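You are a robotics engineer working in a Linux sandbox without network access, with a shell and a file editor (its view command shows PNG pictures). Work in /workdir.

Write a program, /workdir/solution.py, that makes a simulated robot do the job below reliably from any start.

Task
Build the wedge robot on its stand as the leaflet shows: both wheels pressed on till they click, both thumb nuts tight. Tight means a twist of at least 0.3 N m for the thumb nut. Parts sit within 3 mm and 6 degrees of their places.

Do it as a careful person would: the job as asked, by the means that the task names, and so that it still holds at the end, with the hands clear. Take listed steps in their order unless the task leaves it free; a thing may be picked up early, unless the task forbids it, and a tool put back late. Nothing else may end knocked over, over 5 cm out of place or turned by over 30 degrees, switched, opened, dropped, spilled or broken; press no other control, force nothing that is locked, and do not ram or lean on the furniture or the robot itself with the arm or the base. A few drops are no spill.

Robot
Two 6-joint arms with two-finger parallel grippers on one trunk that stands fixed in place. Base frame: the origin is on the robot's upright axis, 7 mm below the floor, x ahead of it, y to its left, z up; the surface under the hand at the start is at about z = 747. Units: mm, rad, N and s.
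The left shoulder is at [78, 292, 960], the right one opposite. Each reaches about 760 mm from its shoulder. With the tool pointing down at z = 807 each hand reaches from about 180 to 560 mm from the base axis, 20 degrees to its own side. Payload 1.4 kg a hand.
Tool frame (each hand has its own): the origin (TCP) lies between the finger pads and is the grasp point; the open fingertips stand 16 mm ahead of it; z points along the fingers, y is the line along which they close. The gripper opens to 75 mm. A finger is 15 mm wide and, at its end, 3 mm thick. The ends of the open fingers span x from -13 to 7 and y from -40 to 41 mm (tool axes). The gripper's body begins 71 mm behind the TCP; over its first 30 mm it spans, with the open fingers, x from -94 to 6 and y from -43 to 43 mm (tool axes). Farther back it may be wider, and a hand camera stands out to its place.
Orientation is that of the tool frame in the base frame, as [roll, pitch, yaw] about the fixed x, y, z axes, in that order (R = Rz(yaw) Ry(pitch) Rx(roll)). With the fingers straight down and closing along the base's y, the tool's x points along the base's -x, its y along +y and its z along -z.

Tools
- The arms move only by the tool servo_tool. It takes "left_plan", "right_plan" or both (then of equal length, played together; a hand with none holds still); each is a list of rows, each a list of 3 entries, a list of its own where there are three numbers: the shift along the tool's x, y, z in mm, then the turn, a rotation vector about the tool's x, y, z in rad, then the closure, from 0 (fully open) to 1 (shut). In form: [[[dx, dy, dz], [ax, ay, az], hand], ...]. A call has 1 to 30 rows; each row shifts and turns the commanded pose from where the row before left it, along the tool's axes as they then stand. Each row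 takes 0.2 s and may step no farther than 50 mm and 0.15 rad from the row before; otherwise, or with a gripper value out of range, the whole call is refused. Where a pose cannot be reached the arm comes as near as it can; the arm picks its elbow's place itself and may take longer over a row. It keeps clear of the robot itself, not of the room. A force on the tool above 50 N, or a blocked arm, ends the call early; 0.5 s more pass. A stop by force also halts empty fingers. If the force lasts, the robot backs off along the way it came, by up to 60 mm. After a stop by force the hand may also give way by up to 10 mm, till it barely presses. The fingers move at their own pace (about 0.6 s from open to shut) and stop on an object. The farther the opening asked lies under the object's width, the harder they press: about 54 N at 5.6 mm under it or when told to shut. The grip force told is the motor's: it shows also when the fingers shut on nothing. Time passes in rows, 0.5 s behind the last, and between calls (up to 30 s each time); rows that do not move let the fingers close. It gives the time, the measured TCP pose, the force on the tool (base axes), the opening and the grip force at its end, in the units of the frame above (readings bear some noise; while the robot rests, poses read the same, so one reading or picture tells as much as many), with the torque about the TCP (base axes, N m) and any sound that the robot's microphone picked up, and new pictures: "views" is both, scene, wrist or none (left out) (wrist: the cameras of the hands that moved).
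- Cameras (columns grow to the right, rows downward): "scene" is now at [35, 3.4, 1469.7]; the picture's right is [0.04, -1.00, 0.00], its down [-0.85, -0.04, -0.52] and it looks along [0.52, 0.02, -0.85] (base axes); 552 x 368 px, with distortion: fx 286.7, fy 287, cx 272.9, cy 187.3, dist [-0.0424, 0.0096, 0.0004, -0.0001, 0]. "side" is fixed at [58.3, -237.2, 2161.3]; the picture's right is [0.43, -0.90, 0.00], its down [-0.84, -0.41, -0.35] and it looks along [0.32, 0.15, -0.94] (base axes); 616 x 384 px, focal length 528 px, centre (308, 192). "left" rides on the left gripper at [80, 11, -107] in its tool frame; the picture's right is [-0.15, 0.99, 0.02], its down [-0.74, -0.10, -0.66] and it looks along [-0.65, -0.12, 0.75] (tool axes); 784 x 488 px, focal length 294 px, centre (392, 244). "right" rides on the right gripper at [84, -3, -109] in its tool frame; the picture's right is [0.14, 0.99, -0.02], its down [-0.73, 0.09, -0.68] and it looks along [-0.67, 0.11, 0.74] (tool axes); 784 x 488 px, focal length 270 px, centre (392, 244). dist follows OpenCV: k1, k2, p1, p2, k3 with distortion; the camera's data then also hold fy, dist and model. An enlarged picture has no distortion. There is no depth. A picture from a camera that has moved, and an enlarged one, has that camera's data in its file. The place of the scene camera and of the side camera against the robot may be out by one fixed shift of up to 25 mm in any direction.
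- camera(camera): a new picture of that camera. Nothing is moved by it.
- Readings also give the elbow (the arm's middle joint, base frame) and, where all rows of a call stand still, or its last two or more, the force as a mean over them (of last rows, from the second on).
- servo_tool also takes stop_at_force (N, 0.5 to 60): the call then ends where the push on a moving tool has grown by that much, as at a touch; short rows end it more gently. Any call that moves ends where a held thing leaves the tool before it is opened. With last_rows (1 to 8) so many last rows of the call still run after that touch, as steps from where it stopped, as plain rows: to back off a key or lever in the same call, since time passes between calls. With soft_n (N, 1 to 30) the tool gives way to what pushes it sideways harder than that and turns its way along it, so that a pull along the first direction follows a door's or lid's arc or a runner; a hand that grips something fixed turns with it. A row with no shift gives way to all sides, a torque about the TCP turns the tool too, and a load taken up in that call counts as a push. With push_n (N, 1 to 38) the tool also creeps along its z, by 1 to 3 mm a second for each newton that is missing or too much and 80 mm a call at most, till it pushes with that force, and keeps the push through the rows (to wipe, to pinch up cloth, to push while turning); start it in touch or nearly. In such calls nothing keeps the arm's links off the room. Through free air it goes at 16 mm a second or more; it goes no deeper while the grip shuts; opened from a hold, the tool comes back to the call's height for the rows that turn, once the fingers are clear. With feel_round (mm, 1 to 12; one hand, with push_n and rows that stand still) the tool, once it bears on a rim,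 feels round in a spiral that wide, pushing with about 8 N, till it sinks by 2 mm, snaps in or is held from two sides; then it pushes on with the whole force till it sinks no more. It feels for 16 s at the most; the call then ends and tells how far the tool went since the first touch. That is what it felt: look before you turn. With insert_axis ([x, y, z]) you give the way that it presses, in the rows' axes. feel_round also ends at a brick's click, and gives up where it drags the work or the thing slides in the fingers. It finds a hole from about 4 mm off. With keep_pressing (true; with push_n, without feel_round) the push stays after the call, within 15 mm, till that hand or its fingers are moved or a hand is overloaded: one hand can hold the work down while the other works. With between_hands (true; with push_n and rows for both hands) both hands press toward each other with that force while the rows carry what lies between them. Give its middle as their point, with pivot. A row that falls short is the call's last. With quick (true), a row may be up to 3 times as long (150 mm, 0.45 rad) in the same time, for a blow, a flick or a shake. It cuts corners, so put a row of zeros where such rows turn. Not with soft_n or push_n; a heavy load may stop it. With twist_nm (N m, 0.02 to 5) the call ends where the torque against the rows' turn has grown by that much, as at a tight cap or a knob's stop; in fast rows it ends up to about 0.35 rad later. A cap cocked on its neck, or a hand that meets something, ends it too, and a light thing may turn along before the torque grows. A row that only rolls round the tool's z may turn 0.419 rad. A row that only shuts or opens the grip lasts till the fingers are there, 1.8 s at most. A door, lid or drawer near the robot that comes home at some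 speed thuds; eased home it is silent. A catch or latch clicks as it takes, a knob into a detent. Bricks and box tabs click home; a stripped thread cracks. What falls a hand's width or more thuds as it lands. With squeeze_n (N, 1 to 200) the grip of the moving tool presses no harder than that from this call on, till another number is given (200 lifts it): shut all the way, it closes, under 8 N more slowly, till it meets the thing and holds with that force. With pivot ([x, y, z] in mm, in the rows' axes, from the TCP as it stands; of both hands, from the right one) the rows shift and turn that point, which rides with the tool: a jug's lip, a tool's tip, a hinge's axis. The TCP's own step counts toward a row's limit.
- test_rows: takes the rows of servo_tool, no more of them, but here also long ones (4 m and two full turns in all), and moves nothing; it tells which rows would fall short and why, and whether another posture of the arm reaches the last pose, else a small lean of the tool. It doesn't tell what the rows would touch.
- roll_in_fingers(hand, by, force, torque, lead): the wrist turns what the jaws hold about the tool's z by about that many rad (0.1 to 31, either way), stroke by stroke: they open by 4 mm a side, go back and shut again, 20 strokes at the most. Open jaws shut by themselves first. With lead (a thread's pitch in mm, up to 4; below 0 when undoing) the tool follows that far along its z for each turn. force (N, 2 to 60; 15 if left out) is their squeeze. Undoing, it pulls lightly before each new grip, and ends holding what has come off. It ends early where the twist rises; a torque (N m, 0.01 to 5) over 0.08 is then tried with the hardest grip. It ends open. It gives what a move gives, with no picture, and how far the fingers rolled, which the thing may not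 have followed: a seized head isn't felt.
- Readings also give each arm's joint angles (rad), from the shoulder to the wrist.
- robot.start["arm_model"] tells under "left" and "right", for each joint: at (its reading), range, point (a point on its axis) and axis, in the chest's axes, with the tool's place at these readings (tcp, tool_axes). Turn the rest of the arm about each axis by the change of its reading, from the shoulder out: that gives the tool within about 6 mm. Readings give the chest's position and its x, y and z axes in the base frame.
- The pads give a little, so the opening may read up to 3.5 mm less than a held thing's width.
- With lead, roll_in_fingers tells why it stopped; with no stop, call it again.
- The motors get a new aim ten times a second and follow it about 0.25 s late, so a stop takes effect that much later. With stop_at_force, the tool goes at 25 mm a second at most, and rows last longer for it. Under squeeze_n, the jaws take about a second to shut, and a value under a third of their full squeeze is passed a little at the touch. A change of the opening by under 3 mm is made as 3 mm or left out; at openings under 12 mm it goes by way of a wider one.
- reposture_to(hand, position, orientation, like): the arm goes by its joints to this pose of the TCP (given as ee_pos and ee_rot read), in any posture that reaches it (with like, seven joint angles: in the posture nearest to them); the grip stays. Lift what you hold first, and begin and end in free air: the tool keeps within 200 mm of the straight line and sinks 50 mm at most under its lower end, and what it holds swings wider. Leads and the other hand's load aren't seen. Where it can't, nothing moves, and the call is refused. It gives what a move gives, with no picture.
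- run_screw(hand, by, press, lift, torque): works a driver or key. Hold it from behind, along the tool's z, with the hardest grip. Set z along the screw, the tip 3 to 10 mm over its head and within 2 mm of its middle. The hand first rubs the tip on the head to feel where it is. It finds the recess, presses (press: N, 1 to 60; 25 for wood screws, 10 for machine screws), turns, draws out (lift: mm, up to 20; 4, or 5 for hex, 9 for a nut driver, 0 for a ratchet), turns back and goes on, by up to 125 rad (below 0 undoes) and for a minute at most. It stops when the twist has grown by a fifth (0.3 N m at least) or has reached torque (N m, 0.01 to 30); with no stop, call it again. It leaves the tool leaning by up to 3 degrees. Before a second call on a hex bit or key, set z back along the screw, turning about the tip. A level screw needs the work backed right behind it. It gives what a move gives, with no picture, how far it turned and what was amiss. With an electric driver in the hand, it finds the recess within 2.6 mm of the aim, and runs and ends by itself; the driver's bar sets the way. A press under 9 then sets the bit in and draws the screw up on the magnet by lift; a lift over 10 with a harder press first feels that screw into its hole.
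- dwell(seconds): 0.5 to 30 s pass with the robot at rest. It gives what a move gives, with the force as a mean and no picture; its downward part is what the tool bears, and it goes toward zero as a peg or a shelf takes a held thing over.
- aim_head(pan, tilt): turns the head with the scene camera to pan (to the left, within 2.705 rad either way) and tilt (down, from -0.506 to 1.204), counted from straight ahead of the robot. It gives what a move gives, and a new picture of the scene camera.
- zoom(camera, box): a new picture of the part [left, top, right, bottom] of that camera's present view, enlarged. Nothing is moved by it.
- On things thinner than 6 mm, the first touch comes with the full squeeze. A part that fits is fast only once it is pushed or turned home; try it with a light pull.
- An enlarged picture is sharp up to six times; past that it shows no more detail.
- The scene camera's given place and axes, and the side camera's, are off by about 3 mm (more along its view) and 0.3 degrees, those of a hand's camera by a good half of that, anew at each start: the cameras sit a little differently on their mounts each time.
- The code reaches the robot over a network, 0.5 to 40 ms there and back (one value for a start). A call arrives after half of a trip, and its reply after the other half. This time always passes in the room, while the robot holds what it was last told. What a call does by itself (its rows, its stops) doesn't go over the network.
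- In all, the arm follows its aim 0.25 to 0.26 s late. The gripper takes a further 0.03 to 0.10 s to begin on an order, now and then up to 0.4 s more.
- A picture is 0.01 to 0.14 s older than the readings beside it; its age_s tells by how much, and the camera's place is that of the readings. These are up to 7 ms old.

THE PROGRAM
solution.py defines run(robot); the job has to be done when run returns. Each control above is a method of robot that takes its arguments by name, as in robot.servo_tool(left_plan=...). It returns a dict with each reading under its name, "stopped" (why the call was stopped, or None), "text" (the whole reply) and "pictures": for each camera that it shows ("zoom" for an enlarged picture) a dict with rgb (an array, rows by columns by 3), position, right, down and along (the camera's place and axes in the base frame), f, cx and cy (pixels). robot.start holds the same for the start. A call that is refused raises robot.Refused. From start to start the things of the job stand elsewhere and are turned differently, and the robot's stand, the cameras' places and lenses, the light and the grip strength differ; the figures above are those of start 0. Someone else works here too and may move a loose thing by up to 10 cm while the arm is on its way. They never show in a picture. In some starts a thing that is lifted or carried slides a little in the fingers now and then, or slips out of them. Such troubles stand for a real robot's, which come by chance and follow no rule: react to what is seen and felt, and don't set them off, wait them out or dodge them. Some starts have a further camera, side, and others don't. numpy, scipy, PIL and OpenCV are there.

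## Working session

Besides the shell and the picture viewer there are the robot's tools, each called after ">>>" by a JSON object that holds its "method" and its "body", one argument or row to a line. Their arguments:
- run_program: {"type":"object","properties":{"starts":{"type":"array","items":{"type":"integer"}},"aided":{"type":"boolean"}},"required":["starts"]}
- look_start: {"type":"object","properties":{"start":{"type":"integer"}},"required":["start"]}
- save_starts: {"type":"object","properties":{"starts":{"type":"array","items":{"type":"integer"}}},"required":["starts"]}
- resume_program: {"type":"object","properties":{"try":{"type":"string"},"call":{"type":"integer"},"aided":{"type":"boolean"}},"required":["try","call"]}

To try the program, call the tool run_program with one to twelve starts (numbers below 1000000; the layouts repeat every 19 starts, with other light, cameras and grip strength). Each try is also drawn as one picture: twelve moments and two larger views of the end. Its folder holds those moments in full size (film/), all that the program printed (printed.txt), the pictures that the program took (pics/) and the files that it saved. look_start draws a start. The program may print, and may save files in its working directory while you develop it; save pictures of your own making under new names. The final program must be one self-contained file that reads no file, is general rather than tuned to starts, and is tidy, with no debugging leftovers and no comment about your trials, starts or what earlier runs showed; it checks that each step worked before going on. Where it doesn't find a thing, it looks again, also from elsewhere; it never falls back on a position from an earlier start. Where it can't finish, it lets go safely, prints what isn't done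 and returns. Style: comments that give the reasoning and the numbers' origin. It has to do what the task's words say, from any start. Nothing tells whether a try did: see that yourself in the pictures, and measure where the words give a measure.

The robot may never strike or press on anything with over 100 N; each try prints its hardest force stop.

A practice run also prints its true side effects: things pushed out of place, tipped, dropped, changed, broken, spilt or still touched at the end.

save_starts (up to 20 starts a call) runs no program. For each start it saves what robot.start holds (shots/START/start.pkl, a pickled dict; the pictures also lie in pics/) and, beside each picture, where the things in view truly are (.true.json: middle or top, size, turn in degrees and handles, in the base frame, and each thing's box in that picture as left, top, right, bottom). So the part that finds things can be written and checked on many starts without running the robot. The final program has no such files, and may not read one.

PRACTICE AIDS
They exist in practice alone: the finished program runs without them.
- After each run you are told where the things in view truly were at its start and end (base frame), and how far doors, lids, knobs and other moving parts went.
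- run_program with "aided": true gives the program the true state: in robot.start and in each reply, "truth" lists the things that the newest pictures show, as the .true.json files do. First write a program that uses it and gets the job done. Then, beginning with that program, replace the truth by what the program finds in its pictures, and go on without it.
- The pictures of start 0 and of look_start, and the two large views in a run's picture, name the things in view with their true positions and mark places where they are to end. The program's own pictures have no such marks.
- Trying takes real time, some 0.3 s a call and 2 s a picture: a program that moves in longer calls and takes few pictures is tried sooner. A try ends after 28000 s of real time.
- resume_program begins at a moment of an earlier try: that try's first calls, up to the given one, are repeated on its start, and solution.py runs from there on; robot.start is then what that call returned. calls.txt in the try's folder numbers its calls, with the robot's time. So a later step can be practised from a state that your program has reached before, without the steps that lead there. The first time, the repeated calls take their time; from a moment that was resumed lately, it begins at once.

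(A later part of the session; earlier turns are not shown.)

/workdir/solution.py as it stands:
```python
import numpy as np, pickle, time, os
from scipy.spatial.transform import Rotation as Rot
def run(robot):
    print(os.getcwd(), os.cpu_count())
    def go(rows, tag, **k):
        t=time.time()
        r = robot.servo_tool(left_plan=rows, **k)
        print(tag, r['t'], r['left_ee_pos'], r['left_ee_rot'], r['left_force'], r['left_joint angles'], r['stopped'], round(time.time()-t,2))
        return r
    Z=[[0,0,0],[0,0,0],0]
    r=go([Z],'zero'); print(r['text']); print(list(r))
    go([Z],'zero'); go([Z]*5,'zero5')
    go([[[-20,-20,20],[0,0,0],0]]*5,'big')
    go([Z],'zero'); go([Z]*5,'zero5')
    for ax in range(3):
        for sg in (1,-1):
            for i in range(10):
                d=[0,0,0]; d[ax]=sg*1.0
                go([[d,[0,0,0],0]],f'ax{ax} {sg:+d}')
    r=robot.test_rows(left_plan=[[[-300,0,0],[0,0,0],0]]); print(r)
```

```bash
cd /workdir && cat runs/003_start0/printed.txt | cut -c1-420 | head -90
```

```text
/workdir/runs/003_start0 2
zero 0.8 [283.6, 177.2, 992.0] [3.135, 0.0, 3.14] [-0.3, 0.5, 0.3] [0.435, 0.087, 0.0, 1.686, 1.37, 1.576, 0.431] None 0.34
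t: 0.8
left_ee_pos: [283.6, 177.2, 992.0]
left_ee_rot: [3.135, 0.0, 3.14]
left_force: [-0.3, 0.5, 0.3]
left_mean force: [-0.23, -0.02, 0.02]
left_torque: [0.02, -0.01, -0.05]
left_gripper_width: 74.9
left_gripper_force: 0.0
left_joint angles: [0.435, 0.087, 0.0, 1.686, 1.37, 1.576, 0.431]
left_elbow: [99.0, 282.0, 1223.2]
right_ee_pos: [284.0, -427.6, 990.3]
right_ee_rot: [-3.133, 0.0, 3.14]
right_force: [-0.6, 0.9, -0.2]
right_mean force: [0.06, 0.18, 0.01]
right_torque: [0.01, 0.01, 0.0]
right_gripper_width: 74.9
right_gripper_force: 0.0
right_joint angles: [-0.442, 0.091, 0.0, 1.689, 1.358, 1.58, -0.44]
right_elbow: [100.1, -319.2, 1222.8]
left joints allow a turn about the tool's z of: [2.618, -1.571]
chest position: [0.1, 0.2, 960.2]
chest axes: [[1.0, 0.0, 0.0], [0.0, 1.0, 0.0], [0.0, 0.0, 1.0]]
head pan, tilt: [0.042, 1.025]
['stopped', 'text', 't', 'left_ee_pos', 'left_ee_rot', 'left_force', 'left_mean force', 'left_torque', 'left_gripper_width', 'left_gripper_force', 'left_joint angles', 'left_elbow', 'right_ee_pos', 'right_ee_rot', 'right_force', 'right_mean force', 'right_torque', 'right_gripper_width', 'right_gripper_force', 'right_joint angles', 'right_elbow', "left joints allow a turn about the tool's z of", 'chest position', 'che
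zero 1.5 [283.6, 177.2, 992.0] [3.135, 0.0, 3.14] [0.1, 0.1, -0.8] [0.435, 0.087, 0.0, 1.686, 1.37, 1.576, 0.431] None 0.32
zero5 3.0 [283.6, 177.2, 992.0] [3.135, 0.0, 3.14] [-0.4, -0.1, 0.6] [0.435, 0.087, 0.0, 1.686, 1.37, 1.576, 0.431] None 0.63
big 4.7 [381.3, 80.3, 891.7] [3.135, -0.002, 3.138] [-3.4, 1.9, -0.4] [0.543, 0.642, 0.0, 1.325, 1.178, 1.574, 0.539] None 0.71
zero 5.4 [381.9, 80.0, 892.0] [3.136, 0.0, 3.136] [-0.5, 0.2, -0.4] [0.543, 0.644, 0.0, 1.321, 1.178, 1.574, 0.539] None 0.32
zero5 7.0 [381.9, 80.0, 892.0] [3.136, 0.0, 3.136] [-0.3, 0.7, -0.1] [0.543, 0.644, 0.0, 1.321, 1.178, 1.574, 0.539] None 0.74
ax0 +1 7.7 [382.1, 79.2, 892.2] [3.138, 0.002, 3.138] [-1.1, 1.4, -0.2] [0.545, 0.644, 0.0, 1.319, 1.178, 1.574, 0.541] None 0.3
ax0 +1 8.4 [382.0, 79.1, 892.3] [3.138, 0.002, 3.138] [0.3, -0.5, 0.1] [0.545, 0.644, 0.0, 1.321, 1.178, 1.574, 0.541] None 0.3
ax0 +1 9.2 [381.2, 78.8, 891.9] [3.136, 0.0, 3.138] [1.8, -0.5, 0.0] [0.546, 0.642, 0.0, 1.323, 1.176, 1.574, 0.543] None 0.31
ax0 +1 9.9 [379.8, 78.8, 890.8] [3.134, -0.002, 3.138] [0.5, 0.1, -0.3] [0.548, 0.642, 0.0, 1.33, 1.175, 1.574, 0.545] None 0.32
ax0 +1 10.7 [379.2, 77.8, 890.5] [3.134, -0.003, 3.138] [0.4, -0.2, 0.4] [0.552, 0.642, 0.0, 1.33, 1.175, 1.574, 0.546] None 0.32
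ax0 +1 11.4 [378.6, 77.9, 890.4] [3.134, -0.003, 3.138] [2.6, -0.9, -0.2] [0.552, 0.642, 0.0, 1.333, 1.175, 1.574, 0.548] None 0.45
ax0 +1 12.1 [376.7, 78.4, 888.8] [3.131, -0.009, 3.138] [0.8, -0.2, 0.0] [0.553, 0.641, 0.0, 1.342, 1.171, 1.574, 0.548] None 0.31
ax0 +1 12.9 [375.8, 78.8, 888.9] [3.133, -0.007, 3.138] [1.0, -0.2, 0.5] [0.553, 0.635, 0.0, 1.349, 1.168, 1.574, 0.548] None 0.32
ax0 +1 13.6 [375.1, 79.3, 888.9] [3.133, -0.007, 3.138] [1.6, -1.7, -0.1] [0.553, 0.632, 0.0, 1.354, 1.166, 1.574, 0.548] None 0.33
ax0 +1 14.3 [374.6, 78.2, 889.4] [3.133, -0.007, 3.137] [1.0, 0.5, -0.7] [0.557, 0.63, 0.0, 1.354, 1.166, 1.574, 0.552] None 0.31
ax0 -1 15.1 [374.7, 78.3, 889.3] [3.133, -0.007, 3.137] [1.1, 0.1, 0.3] [0.557, 0.632, 0.0, 1.354, 1.166, 1.574, 0.552] None 0.31
ax0 -1 15.8 [374.8, 78.5, 889.3] [3.133, -0.007, 3.138] [0.0, -0.1, -0.2] [0.555, 0.632, 0.0, 1.354, 1.166, 1.574, 0.552] None 0.32
ax0 -1 16.5 [375.4, 78.0, 889.8] [3.134, -0.005, 3.138] [-1.3, 0.8, -1.1] [0.555, 0.632, 0.0, 1.351, 1.168, 1.574, 0.552] None 0.46
ax0 -1 17.3 [377.6, 77.3, 891.5] [3.138, 0.002, 3.138] [-1.0, 0.1, -0.8] [0.555, 0.632, 0.0, 1.342, 1.168, 1.574, 0.552] None 0.31
ax0 -1 18.0 [379.2, 78.0, 892.5] [3.14, 0.003, -3.141] [0.8, -1.6, 0.7] [0.552, 0.632, 0.0, 1.337, 1.169, 1.574, 0.55] None 0.33
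ax0 -1 18.8 [379.1, 76.8, 892.3] [3.138, 0.003, 3.14] [-1.6, -0.3, -1.3] [0.553, 0.637, 0.0, 1.332, 1.173, 1.574, 0.552] None 0.32
ax0 -1 19.5 [379.1, 76.7, 892.4] [3.138, 0.003, 3.14] [-0.9, 1.1, -0.2] [0.553, 0.637, 0.0, 1.332, 1.173, 1.574, 0.552] None 0.31
ax0 -1 20.2 [380.9, 76.2, 892.6] [3.14, 0.003, 3.14] [-0.6, 1.0, -1.2] [0.552, 0.642, 0.0, 1.319, 1.176, 1.574, 0.55] None 0.31
ax0 -1 21.0 [382.0, 75.3, 893.0] [3.14, 0.005, 3.14] [-1.5, -0.3, 0.0] [0.553, 0.648, 0.0, 1.311, 1.18, 1.574, 0.552] None 0.32
ax0 -1 21.7 [382.9, 75.4, 893.1] [3.14, 0.003, 3.14] [-0.5, 1.0, -0.8] [0.552, 0.651, 0.0, 1.306, 1.183, 1.574, 0.55] None 0.45
ax1 +1 22.4 [383.4, 76.0, 893.3] [3.14, 0.005, 3.14] [1.1, -1.3, 1.1] [0.55, 0.649, 0.0, 1.307, 1.182, 1.574, 0.548] None 0.32
ax1 +1 23.2 [383.7, 77.0, 893.0] [3.14, 0.005, 3.14] [0.5, -1.3, -0.1] [0.546, 0.649, 0.0, 1.307, 1.182, 1.574, 0.546] None 0.32
ax1 +1 23.9 [383.7, 78.5, 892.6] [3.138, 0.003, -3.141] [2.5, -2.8, 0.6] [0.545, 0.649, 0.0, 1.311, 1.182, 1.574, 0.543] None 0.3
ax1 +1 24.6 [382.3, 79.3, 891.3] [3.135, -0.002, 3.141] [-1.5, -0.3, -0.6] [0.543, 0.649, 0.0, 1.316, 1.182, 1.576, 0.543] None 0.3
ax1 +1 25.4 [381.9, 80.7, 890.4] [3.133, -0.005, 3.141] [1.0, -0.9, 0.0] [0.541, 0.649, 0.0, 1.321, 1.18, 1.576, 0.541] None 0.3
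ax1 +1 26.1 [382.5, 82.2, 890.7] [3.133, -0.005, 3.14] [1.2, -1.3, 0.0] [0.538, 0.648, 0.0, 1.321, 1.182, 1.576, 0.538] None 0.3
ax1 +1 26.9 [383.1, 82.6, 890.5] [3.133, -0.005, 3.14] [1.2, -1.7, 0.3] [0.536, 0.649, 0.0, 1.321, 1.182, 1.576, 0.536] None 0.43
ax1 +1 27.6 [382.4, 84.1, 890.5] [3.133, -0.005, 3.14] [1.4, -1.2, 0.2] [0.534, 0.644, 0.0, 1.328, 1.18, 1.576, 0.532] None 0.3
ax1 +1 28.3 [382.6, 84.9, 890.4] [3.133, -0.005, 3.14] [1.1, -0.8, 0.0] [0.532, 0.644, 0.0, 1.328, 1.178, 1.576, 0.531] None 0.31
ax1 +1 29.1 [382.5, 86.7, 889.9] [3.133, -0.007, 3.14] [1.7, -1.0, 0.4] [0.529, 0.641, 0.0, 1.337, 1.175, 1.576, 0.527] None 0.3
ax1 -1 29.8 [382.3, 86.5, 890.0] [3.133, -0.007, 3.14] [0.7, -0.5, -0.4] [0.529, 0.641, 0.0, 1.337, 1.175, 1.576, 0.527] None 0.31
ax1 -1 30.6 [382.1, 86.2, 889.9] [3.133, -0.007, 3.138] [-0.9, 0.9, -0.4] [0.531, 0.641, 0.0, 1.337, 1.176, 1.576, 0.527] None 0.32
ax1 -1 31.3 [382.7, 85.8, 890.5] [3.133, -0.005, 3.138] [-0.8, -0.7, 0.0] [0.531, 0.641, 0.0, 1.333, 1.176, 1.576, 0.527] None 0.32
ax1 -1 32.0 [383.2, 84.5, 891.4] [3.135, -0.002, 3.136] [-1.5, 0.5, 0.5] [0.532, 0.641, 0.0, 1.328, 1.176, 1.576, 0.527] None 0.45
ax1 -1 32.8 [384.7, 83.5, 892.9] [3.138, 0.003, 3.136] [-1.2, 0.9, -0.5] [0.534, 0.642, 0.0, 1.319, 1.178, 1.576, 0.529] None 0.29
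ax1 -1 33.5 [384.4, 82.1, 893.2] [3.138, 0.003, 3.136] [-0.2, 0.4, -0.2] [0.536, 0.642, 0.0, 1.318, 1.178, 1.576, 0.531] None 0.29
ax1 -1 34.2 [385.0, 80.8, 892.4] [3.14, 0.003, 3.136] [0.5, 1.7, 0.0] [0.538, 0.648, 0.0, 1.312, 1.18, 1.576, 0.532] None 0.29
ax1 -1 35.0 [384.9, 80.6, 892.4] [3.14, 0.003, 3.136] [-1.1, 0.5, -0.8] [0.539, 0.648, 0.0, 1.312, 1.178, 1.576, 0.534] None 0.28
ax1 -1 35.7 [384.1, 79.2, 892.6] [3.14, 0.003, 3.136] [-0.8, 0.6, 0.1] [0.543, 0.648, 0.0, 1.312, 1.178, 1.574, 0.538] None 0.3
ax1 -1 36.4 [383.8, 78.1, 892.6] [3.14, 0.003, 3.136] [-0.9, 0.6, 0.0] [0.545, 0.649, 0.0, 1.309, 1.18, 1.574, 0.541] None 0.29
ax2 +1 37.2 [383.8, 78.0, 892.6] [3.14, 0.005, 3.136] [-0.7, 0.7, 0.6] [0.545, 0.649, 0.0, 1.311, 1.18, 1.574, 0.541] None 0.44
ax2 +1 37.9 [384.0, 78.2, 892.2] [3.14, 0.005, 3.138] [0.4, 0.1, 0.2] [0.545, 0.649, 0.0, 1.312, 1.178, 1.574, 0.541] None 0.29
ax2 +1 38.6 [383.9, 78.3, 891.9] [3.14, 0.005, 3.138] [0.3, 0.1, 0.5] [0.545, 0.649, 0.0, 1.312, 1.176, 1.574, 0.541] None 0.29
ax2 +1 39.4 [383.7, 78.3, 890.4] [3.14, 0.005, 3.138] [0.2, 0.1, 0.4] [0.545, 0.649, 0.0, 1.319, 1.171, 1.574, 0.541] None 0.29
ax2 +1 40.1 [383.7, 78.3, 890.4] [3.14, 0.005, 3.138] [0.7, -0.7, 0.3] [0.545, 0.649, 0.0, 1.319, 1.171, 1.574, 0.541] None 0.29
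ax2 +1 40.9 [383.4, 78.3, 887.9] [3.138, 0.002, 3.136] [2.6, -0.8, 0.1] [0.545, 0.653, 0.0, 1.321, 1.166, 1.574, 0.541] None 0.3
ax2 +1 41.6 [383.8, 78.1, 887.5] [3.138, 0.003, 3.136] [0.9, 0.9, 0.9] [0.546, 0.654, 0.0, 1.321, 1.164, 1.574, 0.541] None 0.3
ax2 +1 42.3 [383.5, 78.3, 886.6] [3.138, 0.003, 3.138] [1.4, -1.4, 0.7] [0.545, 0.653, 0.0, 1.328, 1.159, 1.574, 0.541] None 0.45
ax2 +1 43.1 [383.2, 78.4, 885.6] [3.136, 0.0, 3.138] [-1.3, 0.7, -0.1] [0.545, 0.656, 0.0, 1.328, 1.159, 1.574, 0.541] None 0.3
ax2 +1 43.8 [384.4, 78.4, 884.6] [3.138, 0.003, 3.138] [0.7, 0.0, 0.2] [0.543, 0.658, 0.0, 1.328, 1.154, 1.574, 0.541] None 0.3
ax2 -1 44.5 [384.0, 78.1, 884.6] [3.138, 0.002, 3.138] [-0.5, 0.3, -0.5] [0.545, 0.658, 0.0, 1.328, 1.155, 1.574, 0.541] None 0.3
ax2 -1 45.3 [384.5, 78.2, 885.1] [3.138, 0.003, 3.138] [1.8, -1.6, 0.6] [0.543, 0.656, 0.0, 1.328, 1.155, 1.574, 0.541] None 0.3
ax2 -1 46.0 [383.9, 78.1, 885.0] [3.138, 0.002, 3.138] [-0.6, -0.2, 0.4] [0.545, 0.658, 0.0, 1.328, 1.157, 1.574, 0.541] None 0.3
ax2 -1 46.8 [383.4, 78.4, 885.1] [3.136, 0.0, 3.138] [0.2, -0.1, 0.2] [0.545, 0.658, 0.0, 1.326, 1.159, 1.574, 0.541] None 0.3
ax2 -1 47.5 [383.5, 78.0, 886.4] [3.136, 0.0, 3.138] [-0.8, -0.2, -0.2] [0.545, 0.658, 0.0, 1.321, 1.166, 1.574, 0.541] None 0.44
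ax2 -1 48.2 [383.5, 78.0, 886.4] [3.136, 0.0, 3.138] [0.0, 0.6, 0.1] [0.545, 0.658, 0.0, 1.321, 1.166, 1.574, 0.541] None 0.29
ax2 -1 49.0 [382.9, 78.1, 887.3] [3.135, -0.002, 3.138] [-1.6, 1.9, -0.7] [0.546, 0.658, 0.0, 1.319, 1.169, 1.574, 0.541] None 0.29
ax2 -1 49.7 [383.3, 78.3, 888.4] [3.135, -0.002, 3.138] [-0.4, 0.5, -1.1] [0.545, 0.658, 0.0, 1.314, 1.176, 1.574, 0.541] None 0.29
ax2 -1 50.5 [383.5, 77.9, 889.6] [3.136, 0.0, 3.138] [2.2, -0.8, 0.3] [0.546, 0.658, 0.0, 1.309, 1.178, 1.574, 0.543] None 0.28
```

```bash
cd /workdir && mkdir -p dev && cat > dev/base0.py <<'EOF'
import numpy as np, pickle, time, os
from scipy.spatial.transform import Rotation as Rot
def rotv(v): return Rot.from_rotvec(v).as_matrix()
def logm(R): return Rot.from_matrix(R).as_rotvec()
def pose(R=np.eye(3), p=(0,0,0)):
    T=np.eye(4); T[:3,:3]=R; T[:3,3]=p; return T
def inv(T): return pose(T[:3,:3].T, -T[:3,:3].T@T[:3,3])
def rz(a): return rotv([0,0,a])
def down(yaw, lean=0): return rz(yaw)@np.diag([-1.,1,-1])@rotv([0,lean,0])
class Rig:
    def __init__(s, robot):
        s.robot=robot; s.last=robot.start; s.log=[]; s.n=0
        s.arms={k:Arm(s,k) for k in ('left','right')}
    def call(s,name,tag='',**k):
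        r=getattr(s.robot,name)(**k); s.n+=1
        if 'left_ee_pos' in r: s.last=r
        s.log.append(dict(name=name,tag=tag,args=k,state={a:b for a,b in s.last.items() if a not in('pictures','text','truth')},pics=r['pictures'],truth=r.get('truth'),text=r['text'],cmd={k:a.cmd.copy() for k,a in s.arms.items()}))
        if r['stopped']: print('STOP',s.n,tag,r['stopped'])
        return r
    def save(s): pickle.dump(s.log,open('log.pkl','wb'))
    def look(s,cam,P=None,rad=50,tag=''):
        p=s.call('camera',tag,camera=cam)['pictures'][cam]
        if P is not None:
            d=np.array(P)-p['position']; z=d@p['along']; u=p['cx']+p['f']*(d@p['right'])/z; v=p['cy']+p['f']*(d@p['down'])/z; r=rad*p['f']/z
            H,W=p['rgb'].shape[:2]
            s.call('zoom',tag,camera=cam,box=[int(max(0,u-r)),int(max(0,v-r)),int(min(W,u+r)),int(min(H,v+r))])
class Arm:
    def __init__(s,rig,side):
        s.rig=rig; s.side=side; st=rig.robot.start; m=st['arm_model'][side]
        C=np.array(st['chest position']); i=[0,1,3,4,5,6]
        s.q0=np.array(m['at'])[i]; s.lim=np.array(m['range'])[i]; s.pt=np.array(m['point'])[i]+C; s.ax=np.array(m['axis'])[i]
        s.T0=pose(Rot.from_matrix(np.array(m['tool_axes']).T).as_matrix(),np.array(m['tcp'])+C)
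        s.cmd=s.read(); s.grip=0.
    def read(s):
        r=s.rig.last; return pose(Rot.from_euler('xyz',r[s.side+'_ee_rot']).as_matrix(),r[s.side+'_ee_pos'])
    def q(s): return np.array(s.rig.last[s.side+'_joint angles'])[[0,1,3,4,5,6]]
    def fk(s,q,jac=False):
        T=np.eye(4); A=[];P=[]
        for i in range(6):
            A.append(T[:3,:3]@s.ax[i]); P.append(T[:3,:3]@s.pt[i]+T[:3,3])
            R=rotv(s.ax[i]*(q[i]-s.q0[i])); T=T@pose(R,s.pt[i]-R@s.pt[i])
        T=T@s.T0
        if not jac: return T
        A=np.array(A); return T,np.vstack([np.cross(A,T[:3,3]-np.array(P)).T,A.T])
    def ik(s,G,q=None):
        q=s.q() if q is None else q.copy()
        for it in range(80):
            T,J=s.fk(q,True); e=np.r_[G[:3,3]-T[:3,3],200*logm(G[:3,:3]@T[:3,:3].T)]
            if np.abs(e).max()<.02: return q
            J[3:]*=200; d=np.linalg.solve(J.T@J+30*np.eye(6),J.T@e); q=np.clip(q+d*min(1,.3/np.abs(d).max()),s.lim[:,0]+.04,s.lim[:,1]-.04)
        return None
    def rows(s,Ts):
        out=[]
        for T in Ts:
            D=inv(s.cmd)@T; out.append([D[:3,3].tolist(),logm(D[:3,:3]).tolist(),float(s.grip)]); s.cmd=T
        return out
    def play(s,Ts,tag='',**k):
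        for i in range(0,len(Ts),30):
            r=s.rig.call('servo_tool',tag,**{s.side+'_plan':s.rows(Ts[i:i+30])},**k)
            if r['stopped'] or 'push_n' in k or 'soft_n' in k: s.cmd=s.read()
            if r['stopped']: break
        return r
    def line(s,G,step=30,hold=1,**k):
        A=s.cmd; w=logm(G[:3,:3]@A[:3,:3].T); d=G[:3,3]-A[:3,3]
        n=int(max(1,np.ceil(np.linalg.norm(d)/step),np.ceil(np.linalg.norm(w)/.14)))
        return s.play([pose(rotv(w*i/n)@A[:3,:3],A[:3,3]+d*i/n) for i in range(1,n+1)]+[G]*hold,**k)
    def joint(s,G,**k):
        qa=s.ik(s.cmd); qb=None
        for j7 in (qa[5],-1.5,1.5,0):
            qb=s.ik(G,np.r_[qa[:5],j7])
            if qb is not None: break
        if qb is None: print('no ik',G[:3,3]); return None
        n=int(np.ceil(np.abs(qb-qa).sum()/.12))+1
        return s.play([s.fk(qa+(qb-qa)*i/n) for i in range(1,n+1)]+[G],**k)
EOF
cat dev/base0.py > solution.py; cat >> solution.py <<'EOF'
def run(robot):
    g=Rig(robot); L,R=g.arms['left'],g.arms['right']
    tr=robot.start['truth']; D=np.radians
    try:
        L.joint(pose(down(D(50)),[230,520,1000])); R.joint(pose(down(D(-20)),[280,-450,1000]))
        for t in tr[:11]:
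            for c in ('scene','side'): g.look(c,t['centre'],max(t['size'])*.6+10,tag=t['name'])
        for t in tr[:11]:
            c=np.array(t['centre'])
            if t['name']=='top plate': continue
            A=L if c[1]>-50 else R
            if A is R and t['name']=='gear motor': continue
            head=np.arctan2(c[1]-A.pt[0][1],c[0]-60)
            for dy in (-100,0,100):
                if A.joint(pose(down(head+D(dy)),[c[0],c[1],850])): g.look(A.side,c,max(t['size'])*.55+18,tag=t['name'])
            if A is R and t is tr[9]: R.joint(pose(down(D(-20)),[280,-450,1000]))
    finally:
        g.save()
EOF
```

```text
(no output)
```

>>> {"method": "run_program", "body": {
  "starts": [0],
  "aided": true
}}

```text
start 0: the program ran to its end; ended at 169 s after 125 calls; force stops 0; side effects: none; picture: runs/004_start0/film.png
truly, at the start (base frame, mm): gear motor middle [453.0, 94.0, 766.0], turned 116.0 degrees; gear motor middle [474.0, -191.0, 766.0], turned 36.0 degrees; battery pack middle [311.0, 316.0, 766.0], turned 39.0 degrees; radio receiver middle [305.0, 28.0, 765.0], turned 59.0 degrees; front ramp middle [540.0, 228.0, 771.0], turned -67.0 degrees; top plate middle [602.0, -316.0, 766.0], turned 46.0 degrees; robot wheel middle [346.0, 153.0, 778.0], turned 86.0 degrees; robot wheel middle [413.0, -258.0, 778.0], turned -52.0 degrees; thumb nut middle [468.0, -351.0, 763.0], turned -172.0 degrees; thumb nut middle [477.0, -273.0, 763.0], turned -169.0 degrees; robot chassis middle [478.0, -36.0, 796.0], turned -81.0 degrees; wedge work board middle [468.0, -37.0, 764.0], turned -81.0 degrees
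truly, at the end (base frame, mm): gear motor middle [453.0, 94.0, 766.0], turned 116.0 degrees; gear motor middle [474.0, -191.0, 766.0], turned 36.0 degrees; battery pack middle [311.0, 316.0, 766.0], turned 39.0 degrees; radio receiver middle [305.0, 28.0, 765.0], turned 59.0 degrees; front ramp middle [540.0, 228.0, 771.0], turned -67.0 degrees; top plate middle [602.0, -316.0, 766.0], turned 46.0 degrees; robot wheel middle [346.0, 153.0, 778.0], turned 86.0 degrees; robot wheel middle [413.0, -258.0, 778.0], turned -52.0 degrees; thumb nut middle [468.0, -351.0, 763.0], turned -172.0 degrees; thumb nut middle [477.0, -273.0, 763.0], turned -169.0 degrees; robot chassis middle [478.0, -36.0, 796.0], turned -81.0 degrees; wedge work board middle [468.0, -37.0, 764.0], turned -81.0 degrees; wedge robot leaflet middle [767.0, 102.0, 880.0], turned -81.0 degrees
no ik [540. 228. 850.]
no ik [478. -36. 850.]
no ik [478. -36. 850.]
no ik [478. -36. 850.]
```

```bash
cd /workdir && cat > tools/logv.py <<'EOF'
import sys,pickle,numpy as np,cv2
def sheet(ims,out,cols,scale=1.0,labels=None):
    ims=[cv2.resize(np.ascontiguousarray(i),None,fx=scale,fy=scale,interpolation=cv2.INTER_AREA if scale<1 else cv2.INTER_CUBIC) for i in ims]
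    w=max(i.shape[1] for i in ims);h=max(i.shape[0] for i in ims);rows=(len(ims)+cols-1)//cols
    M=np.zeros((h*rows,w*cols,3),np.uint8)
    for k,i in enumerate(ims):
        if labels:
            cv2.putText(i,str(labels[k]),(3,13),0,.45,(0,0,0),3);cv2.putText(i,str(labels[k]),(3,13),0,.45,(255,255,0),1)
        M[(k//cols)*h:(k//cols)*h+i.shape[0],(k%cols)*w:(k%cols)*w+i.shape[1]]=i
    cv2.imwrite(out,M[...,::-1])
EOF
python3 - <<'EOF'
import sys; sys.path.insert(0,'tools')
from logv import *
L=pickle.load(open('runs/004_start0/log.pkl','rb'))
z=[(i,e) for i,e in enumerate(L) if e['name']=='zoom' and e['args']['camera'] in('left','right')]
print([(i,e['tag']) for i,e in z])
sheet([e['pics']['zoom']['rgb'] for i,e in z[:12]],'tmp/a.png',3,.7,[i for i,e in z[:12]])
sheet([e['pics']['zoom']['rgb'] for i,e in z[12:21]],'tmp/b.png',3,.7,[i for i,e in z[12:21]])
EOF
```

```text
[(49, 'gear motor'), (52, 'gear motor'), (55, 'gear motor'), (59, 'battery pack'), (62, 'battery pack'), (65, 'battery pack'), (69, 'radio receiver'), (72, 'radio receiver'), (75, 'radio receiver'), (79, 'front ramp'), (83, 'front ramp'), (87, 'robot wheel'), (90, 'robot wheel'), (93, 'robot wheel'), (97, 'robot wheel'), (100, 'robot wheel'), (103, 'robot wheel'), (107, 'thumb nut'), (110, 'thumb nut'), (113, 'thumb nut'), (117, 'thumb nut'), (120, 'thumb nut'), (123, 'thumb nut')]
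```

View /workdir/tmp/a.png

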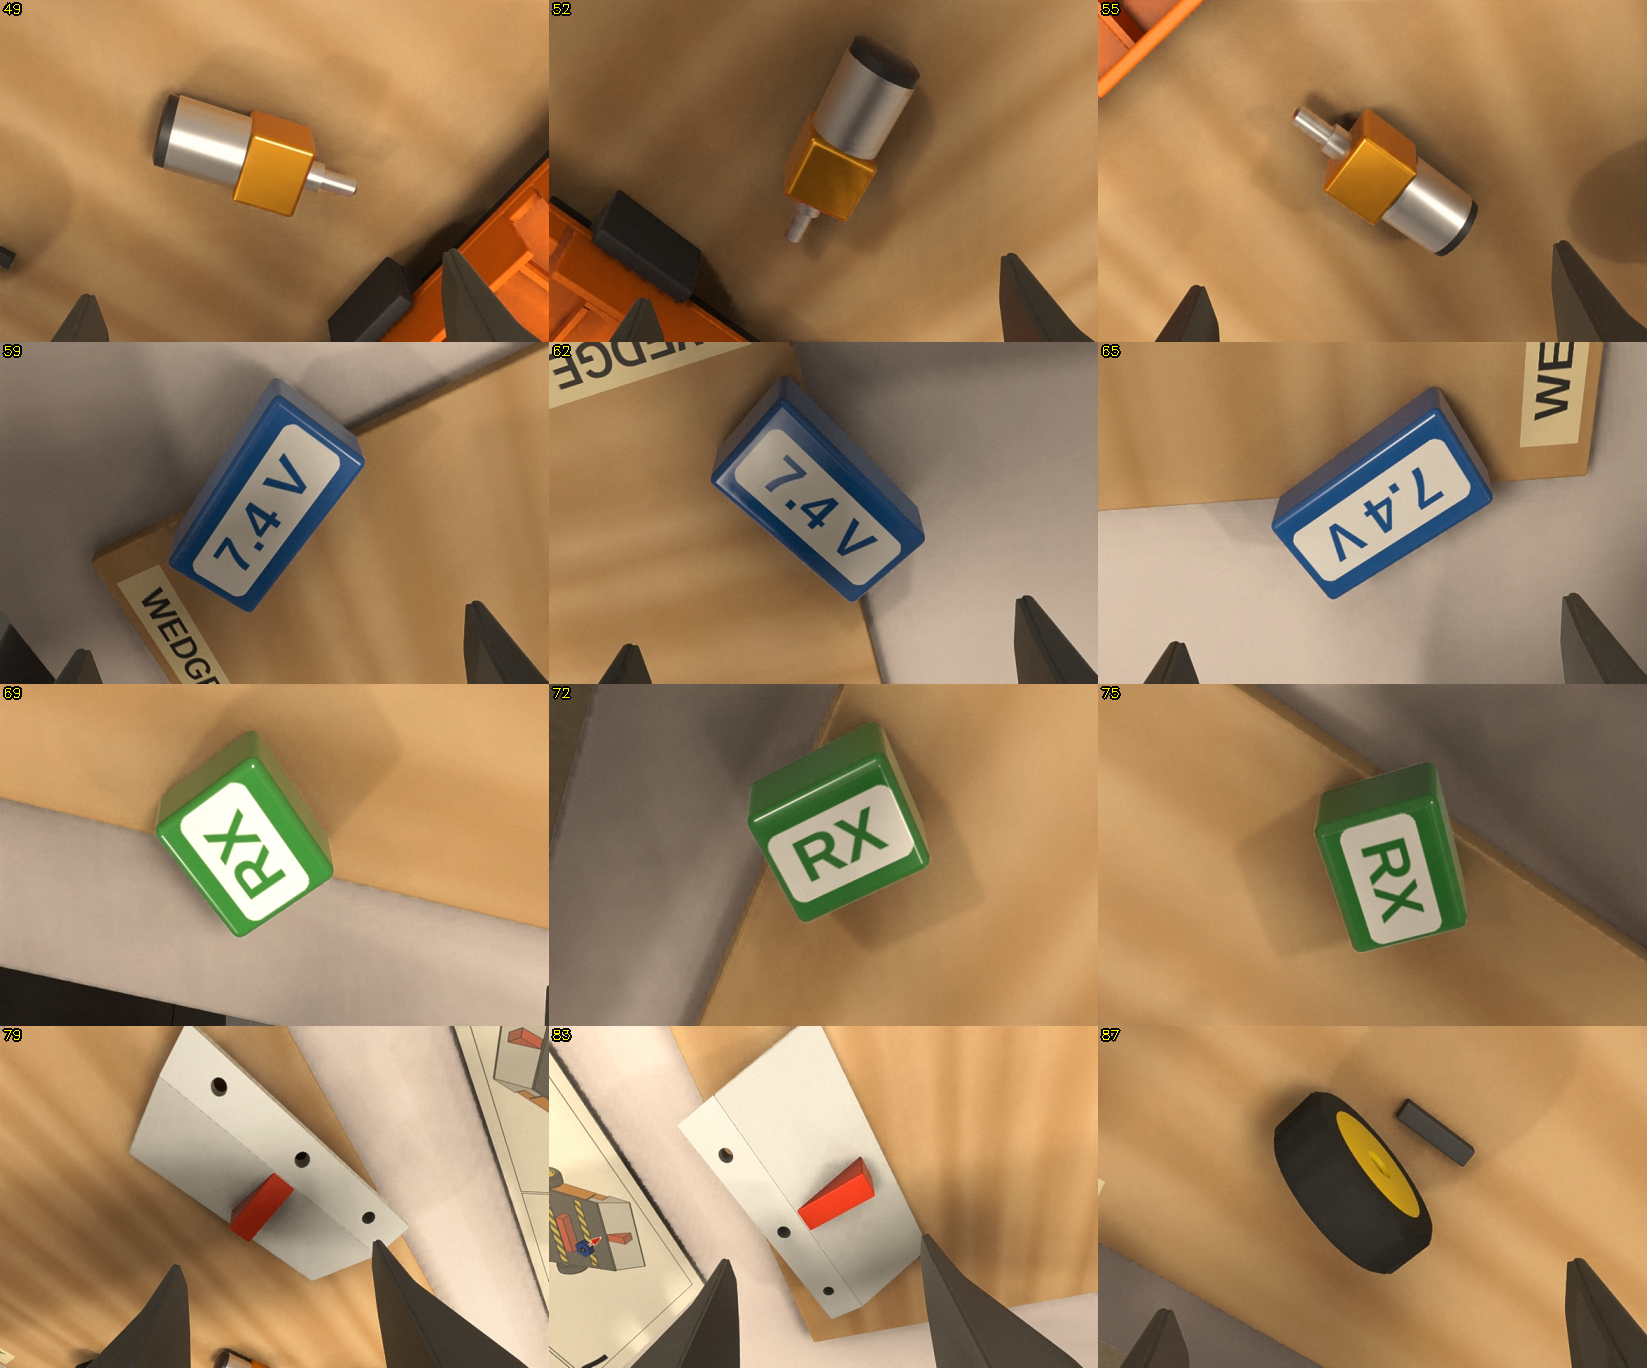

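View /workdir/tmp/b.png

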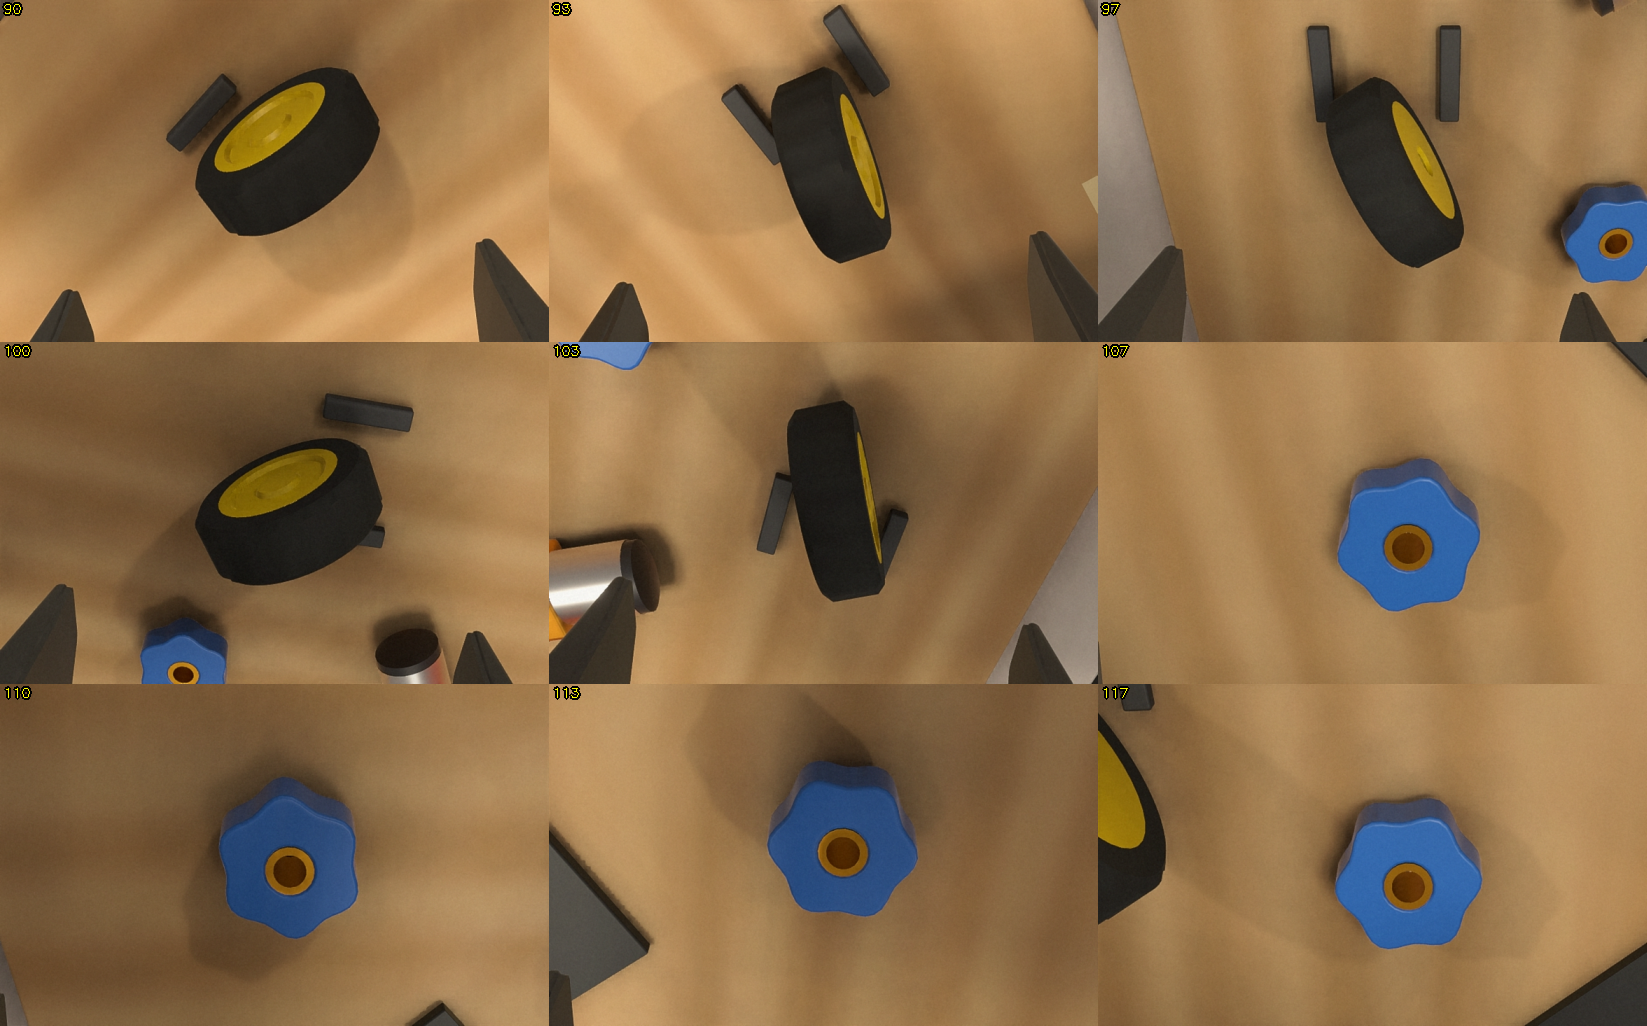

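```bash
cd /workdir && cat >> tools/logv.py <<'EOF'
def proj(p,P):
    d=np.asarray(P,float)-p['position']; z=d@p['along']
    return np.stack([p['cx']+p['f']*(d@p['right'])/z,p['cy']+p['f']*(d@p['down'])/z],-1)
def ortho(p,c,yaw,s,z,half=85,res=5,grid=10):
    n=int(2*half*res); g=(np.arange(n)+.5)/res-half
    X,Y=np.meshgrid(g,-g); a=np.radians(yaw)
    P=np.stack([c[0]+s*(X*np.cos(a)-Y*np.sin(a)),c[1]+s*(X*np.sin(a)+Y*np.cos(a)),c[2]+s*z+0*X],-1)
    uv=proj(p,P).astype(np.float32)-.5
    im=cv2.remap(p['rgb'],uv[...,0],uv[...,1],cv2.INTER_CUBIC)
    o=im.copy()
    for k in range(-int(half//grid)*grid,int(half)+1,grid):
        u=int((k+half)*res); cv2.line(o,(u,0),(u,n),(0,255,255),1); cv2.line(o,(0,n-u),(n,n-u),(0,255,255),1)
    im=cv2.addWeighted(im,.75,o,.25,0)
    for k in range(-int(half//grid)*grid,int(half)+1,grid):
        u=int((k+half)*res); cv2.putText(im,str(k),(u-8,n-4),0,.35,(0,0,0),1); cv2.putText(im,str(k),(2,n-u+3),0,.35,(0,0,0),1)
    return im
EOF
python3 - <<'EOF'
import sys; sys.path.insert(0,'tools')
from logv import *
L=pickle.load(open('runs/004_start0/log.pkl','rb'))
Z=lambda tag,cam:[e['pics']['zoom'] for e in L if e['name']=='zoom' and e['args']['camera']==cam and e['tag']==tag]
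ims=[ortho(Z('robot chassis',c)[0],[478,-36,775],-81,.96,9) for c in('scene','side')]
ims+=[ortho(Z('top plate','scene')[0],[602,-316,756],46,.96,3),ortho(Z('front ramp','scene')[0],[540,228,756],-67,.96,25)]
sheet(ims,'tmp/a.png',2)
EOF
cat dev/base0.py > solution.py; cat >> solution.py <<'EOF'
def run(robot):
    g=Rig(robot); L,R=g.arms['left'],g.arms['right']
    D=np.radians
    rng=np.random.default_rng(1)
    park={'left':pose(down(D(50)),[230,520,1000]),'right':pose(down(D(-20)),[280,-450,1000])}
    try:
        for A in (L,R): A.joint(park[A.side])
        tr=g.call('camera',camera='scene')['truth']
        c=np.array([t for t in tr if t['name']=='robot chassis'][0]['centre'])
        for cam in ('scene','side'): g.look(cam,c,95,tag='chassis')
        for A in (L,R):
            head=np.arctan2(c[1]-A.pt[0][1],c[0]-60)
            n=0
            while n<22:
                yaw=head+rng.uniform(-1.9,1.9)
                Rm=rotv(rz(head)@[rng.uniform(-.3,.3),-rng.uniform(0,.7),0])@down(yaw)
                p=c+[0,0,20]+Rm@np.array([.3,0,-1.])*rng.uniform(45,130)+np.r_[rng.uniform(-25,25,2),0]
                if p[2]<c[2]+60 or A.ik(pose(Rm,p),np.r_[A.q()[:5],0]) is None: continue
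                A.line(pose(A.cmd[:3,:3],A.cmd[:3,3]+[0,0,15]-rz(head)@[15,0,0]))
                A.joint(pose(Rm,p)); n+=1
                g.look(A.side,c,90,tag='chassis')
            A.line(pose(A.cmd[:3,:3],A.cmd[:3,3]+[0,0,25]-rz(head)@[25,0,0]))
            A.joint(park[A.side])
    finally:
        g.save()
EOF
```

```text
(no output)
```

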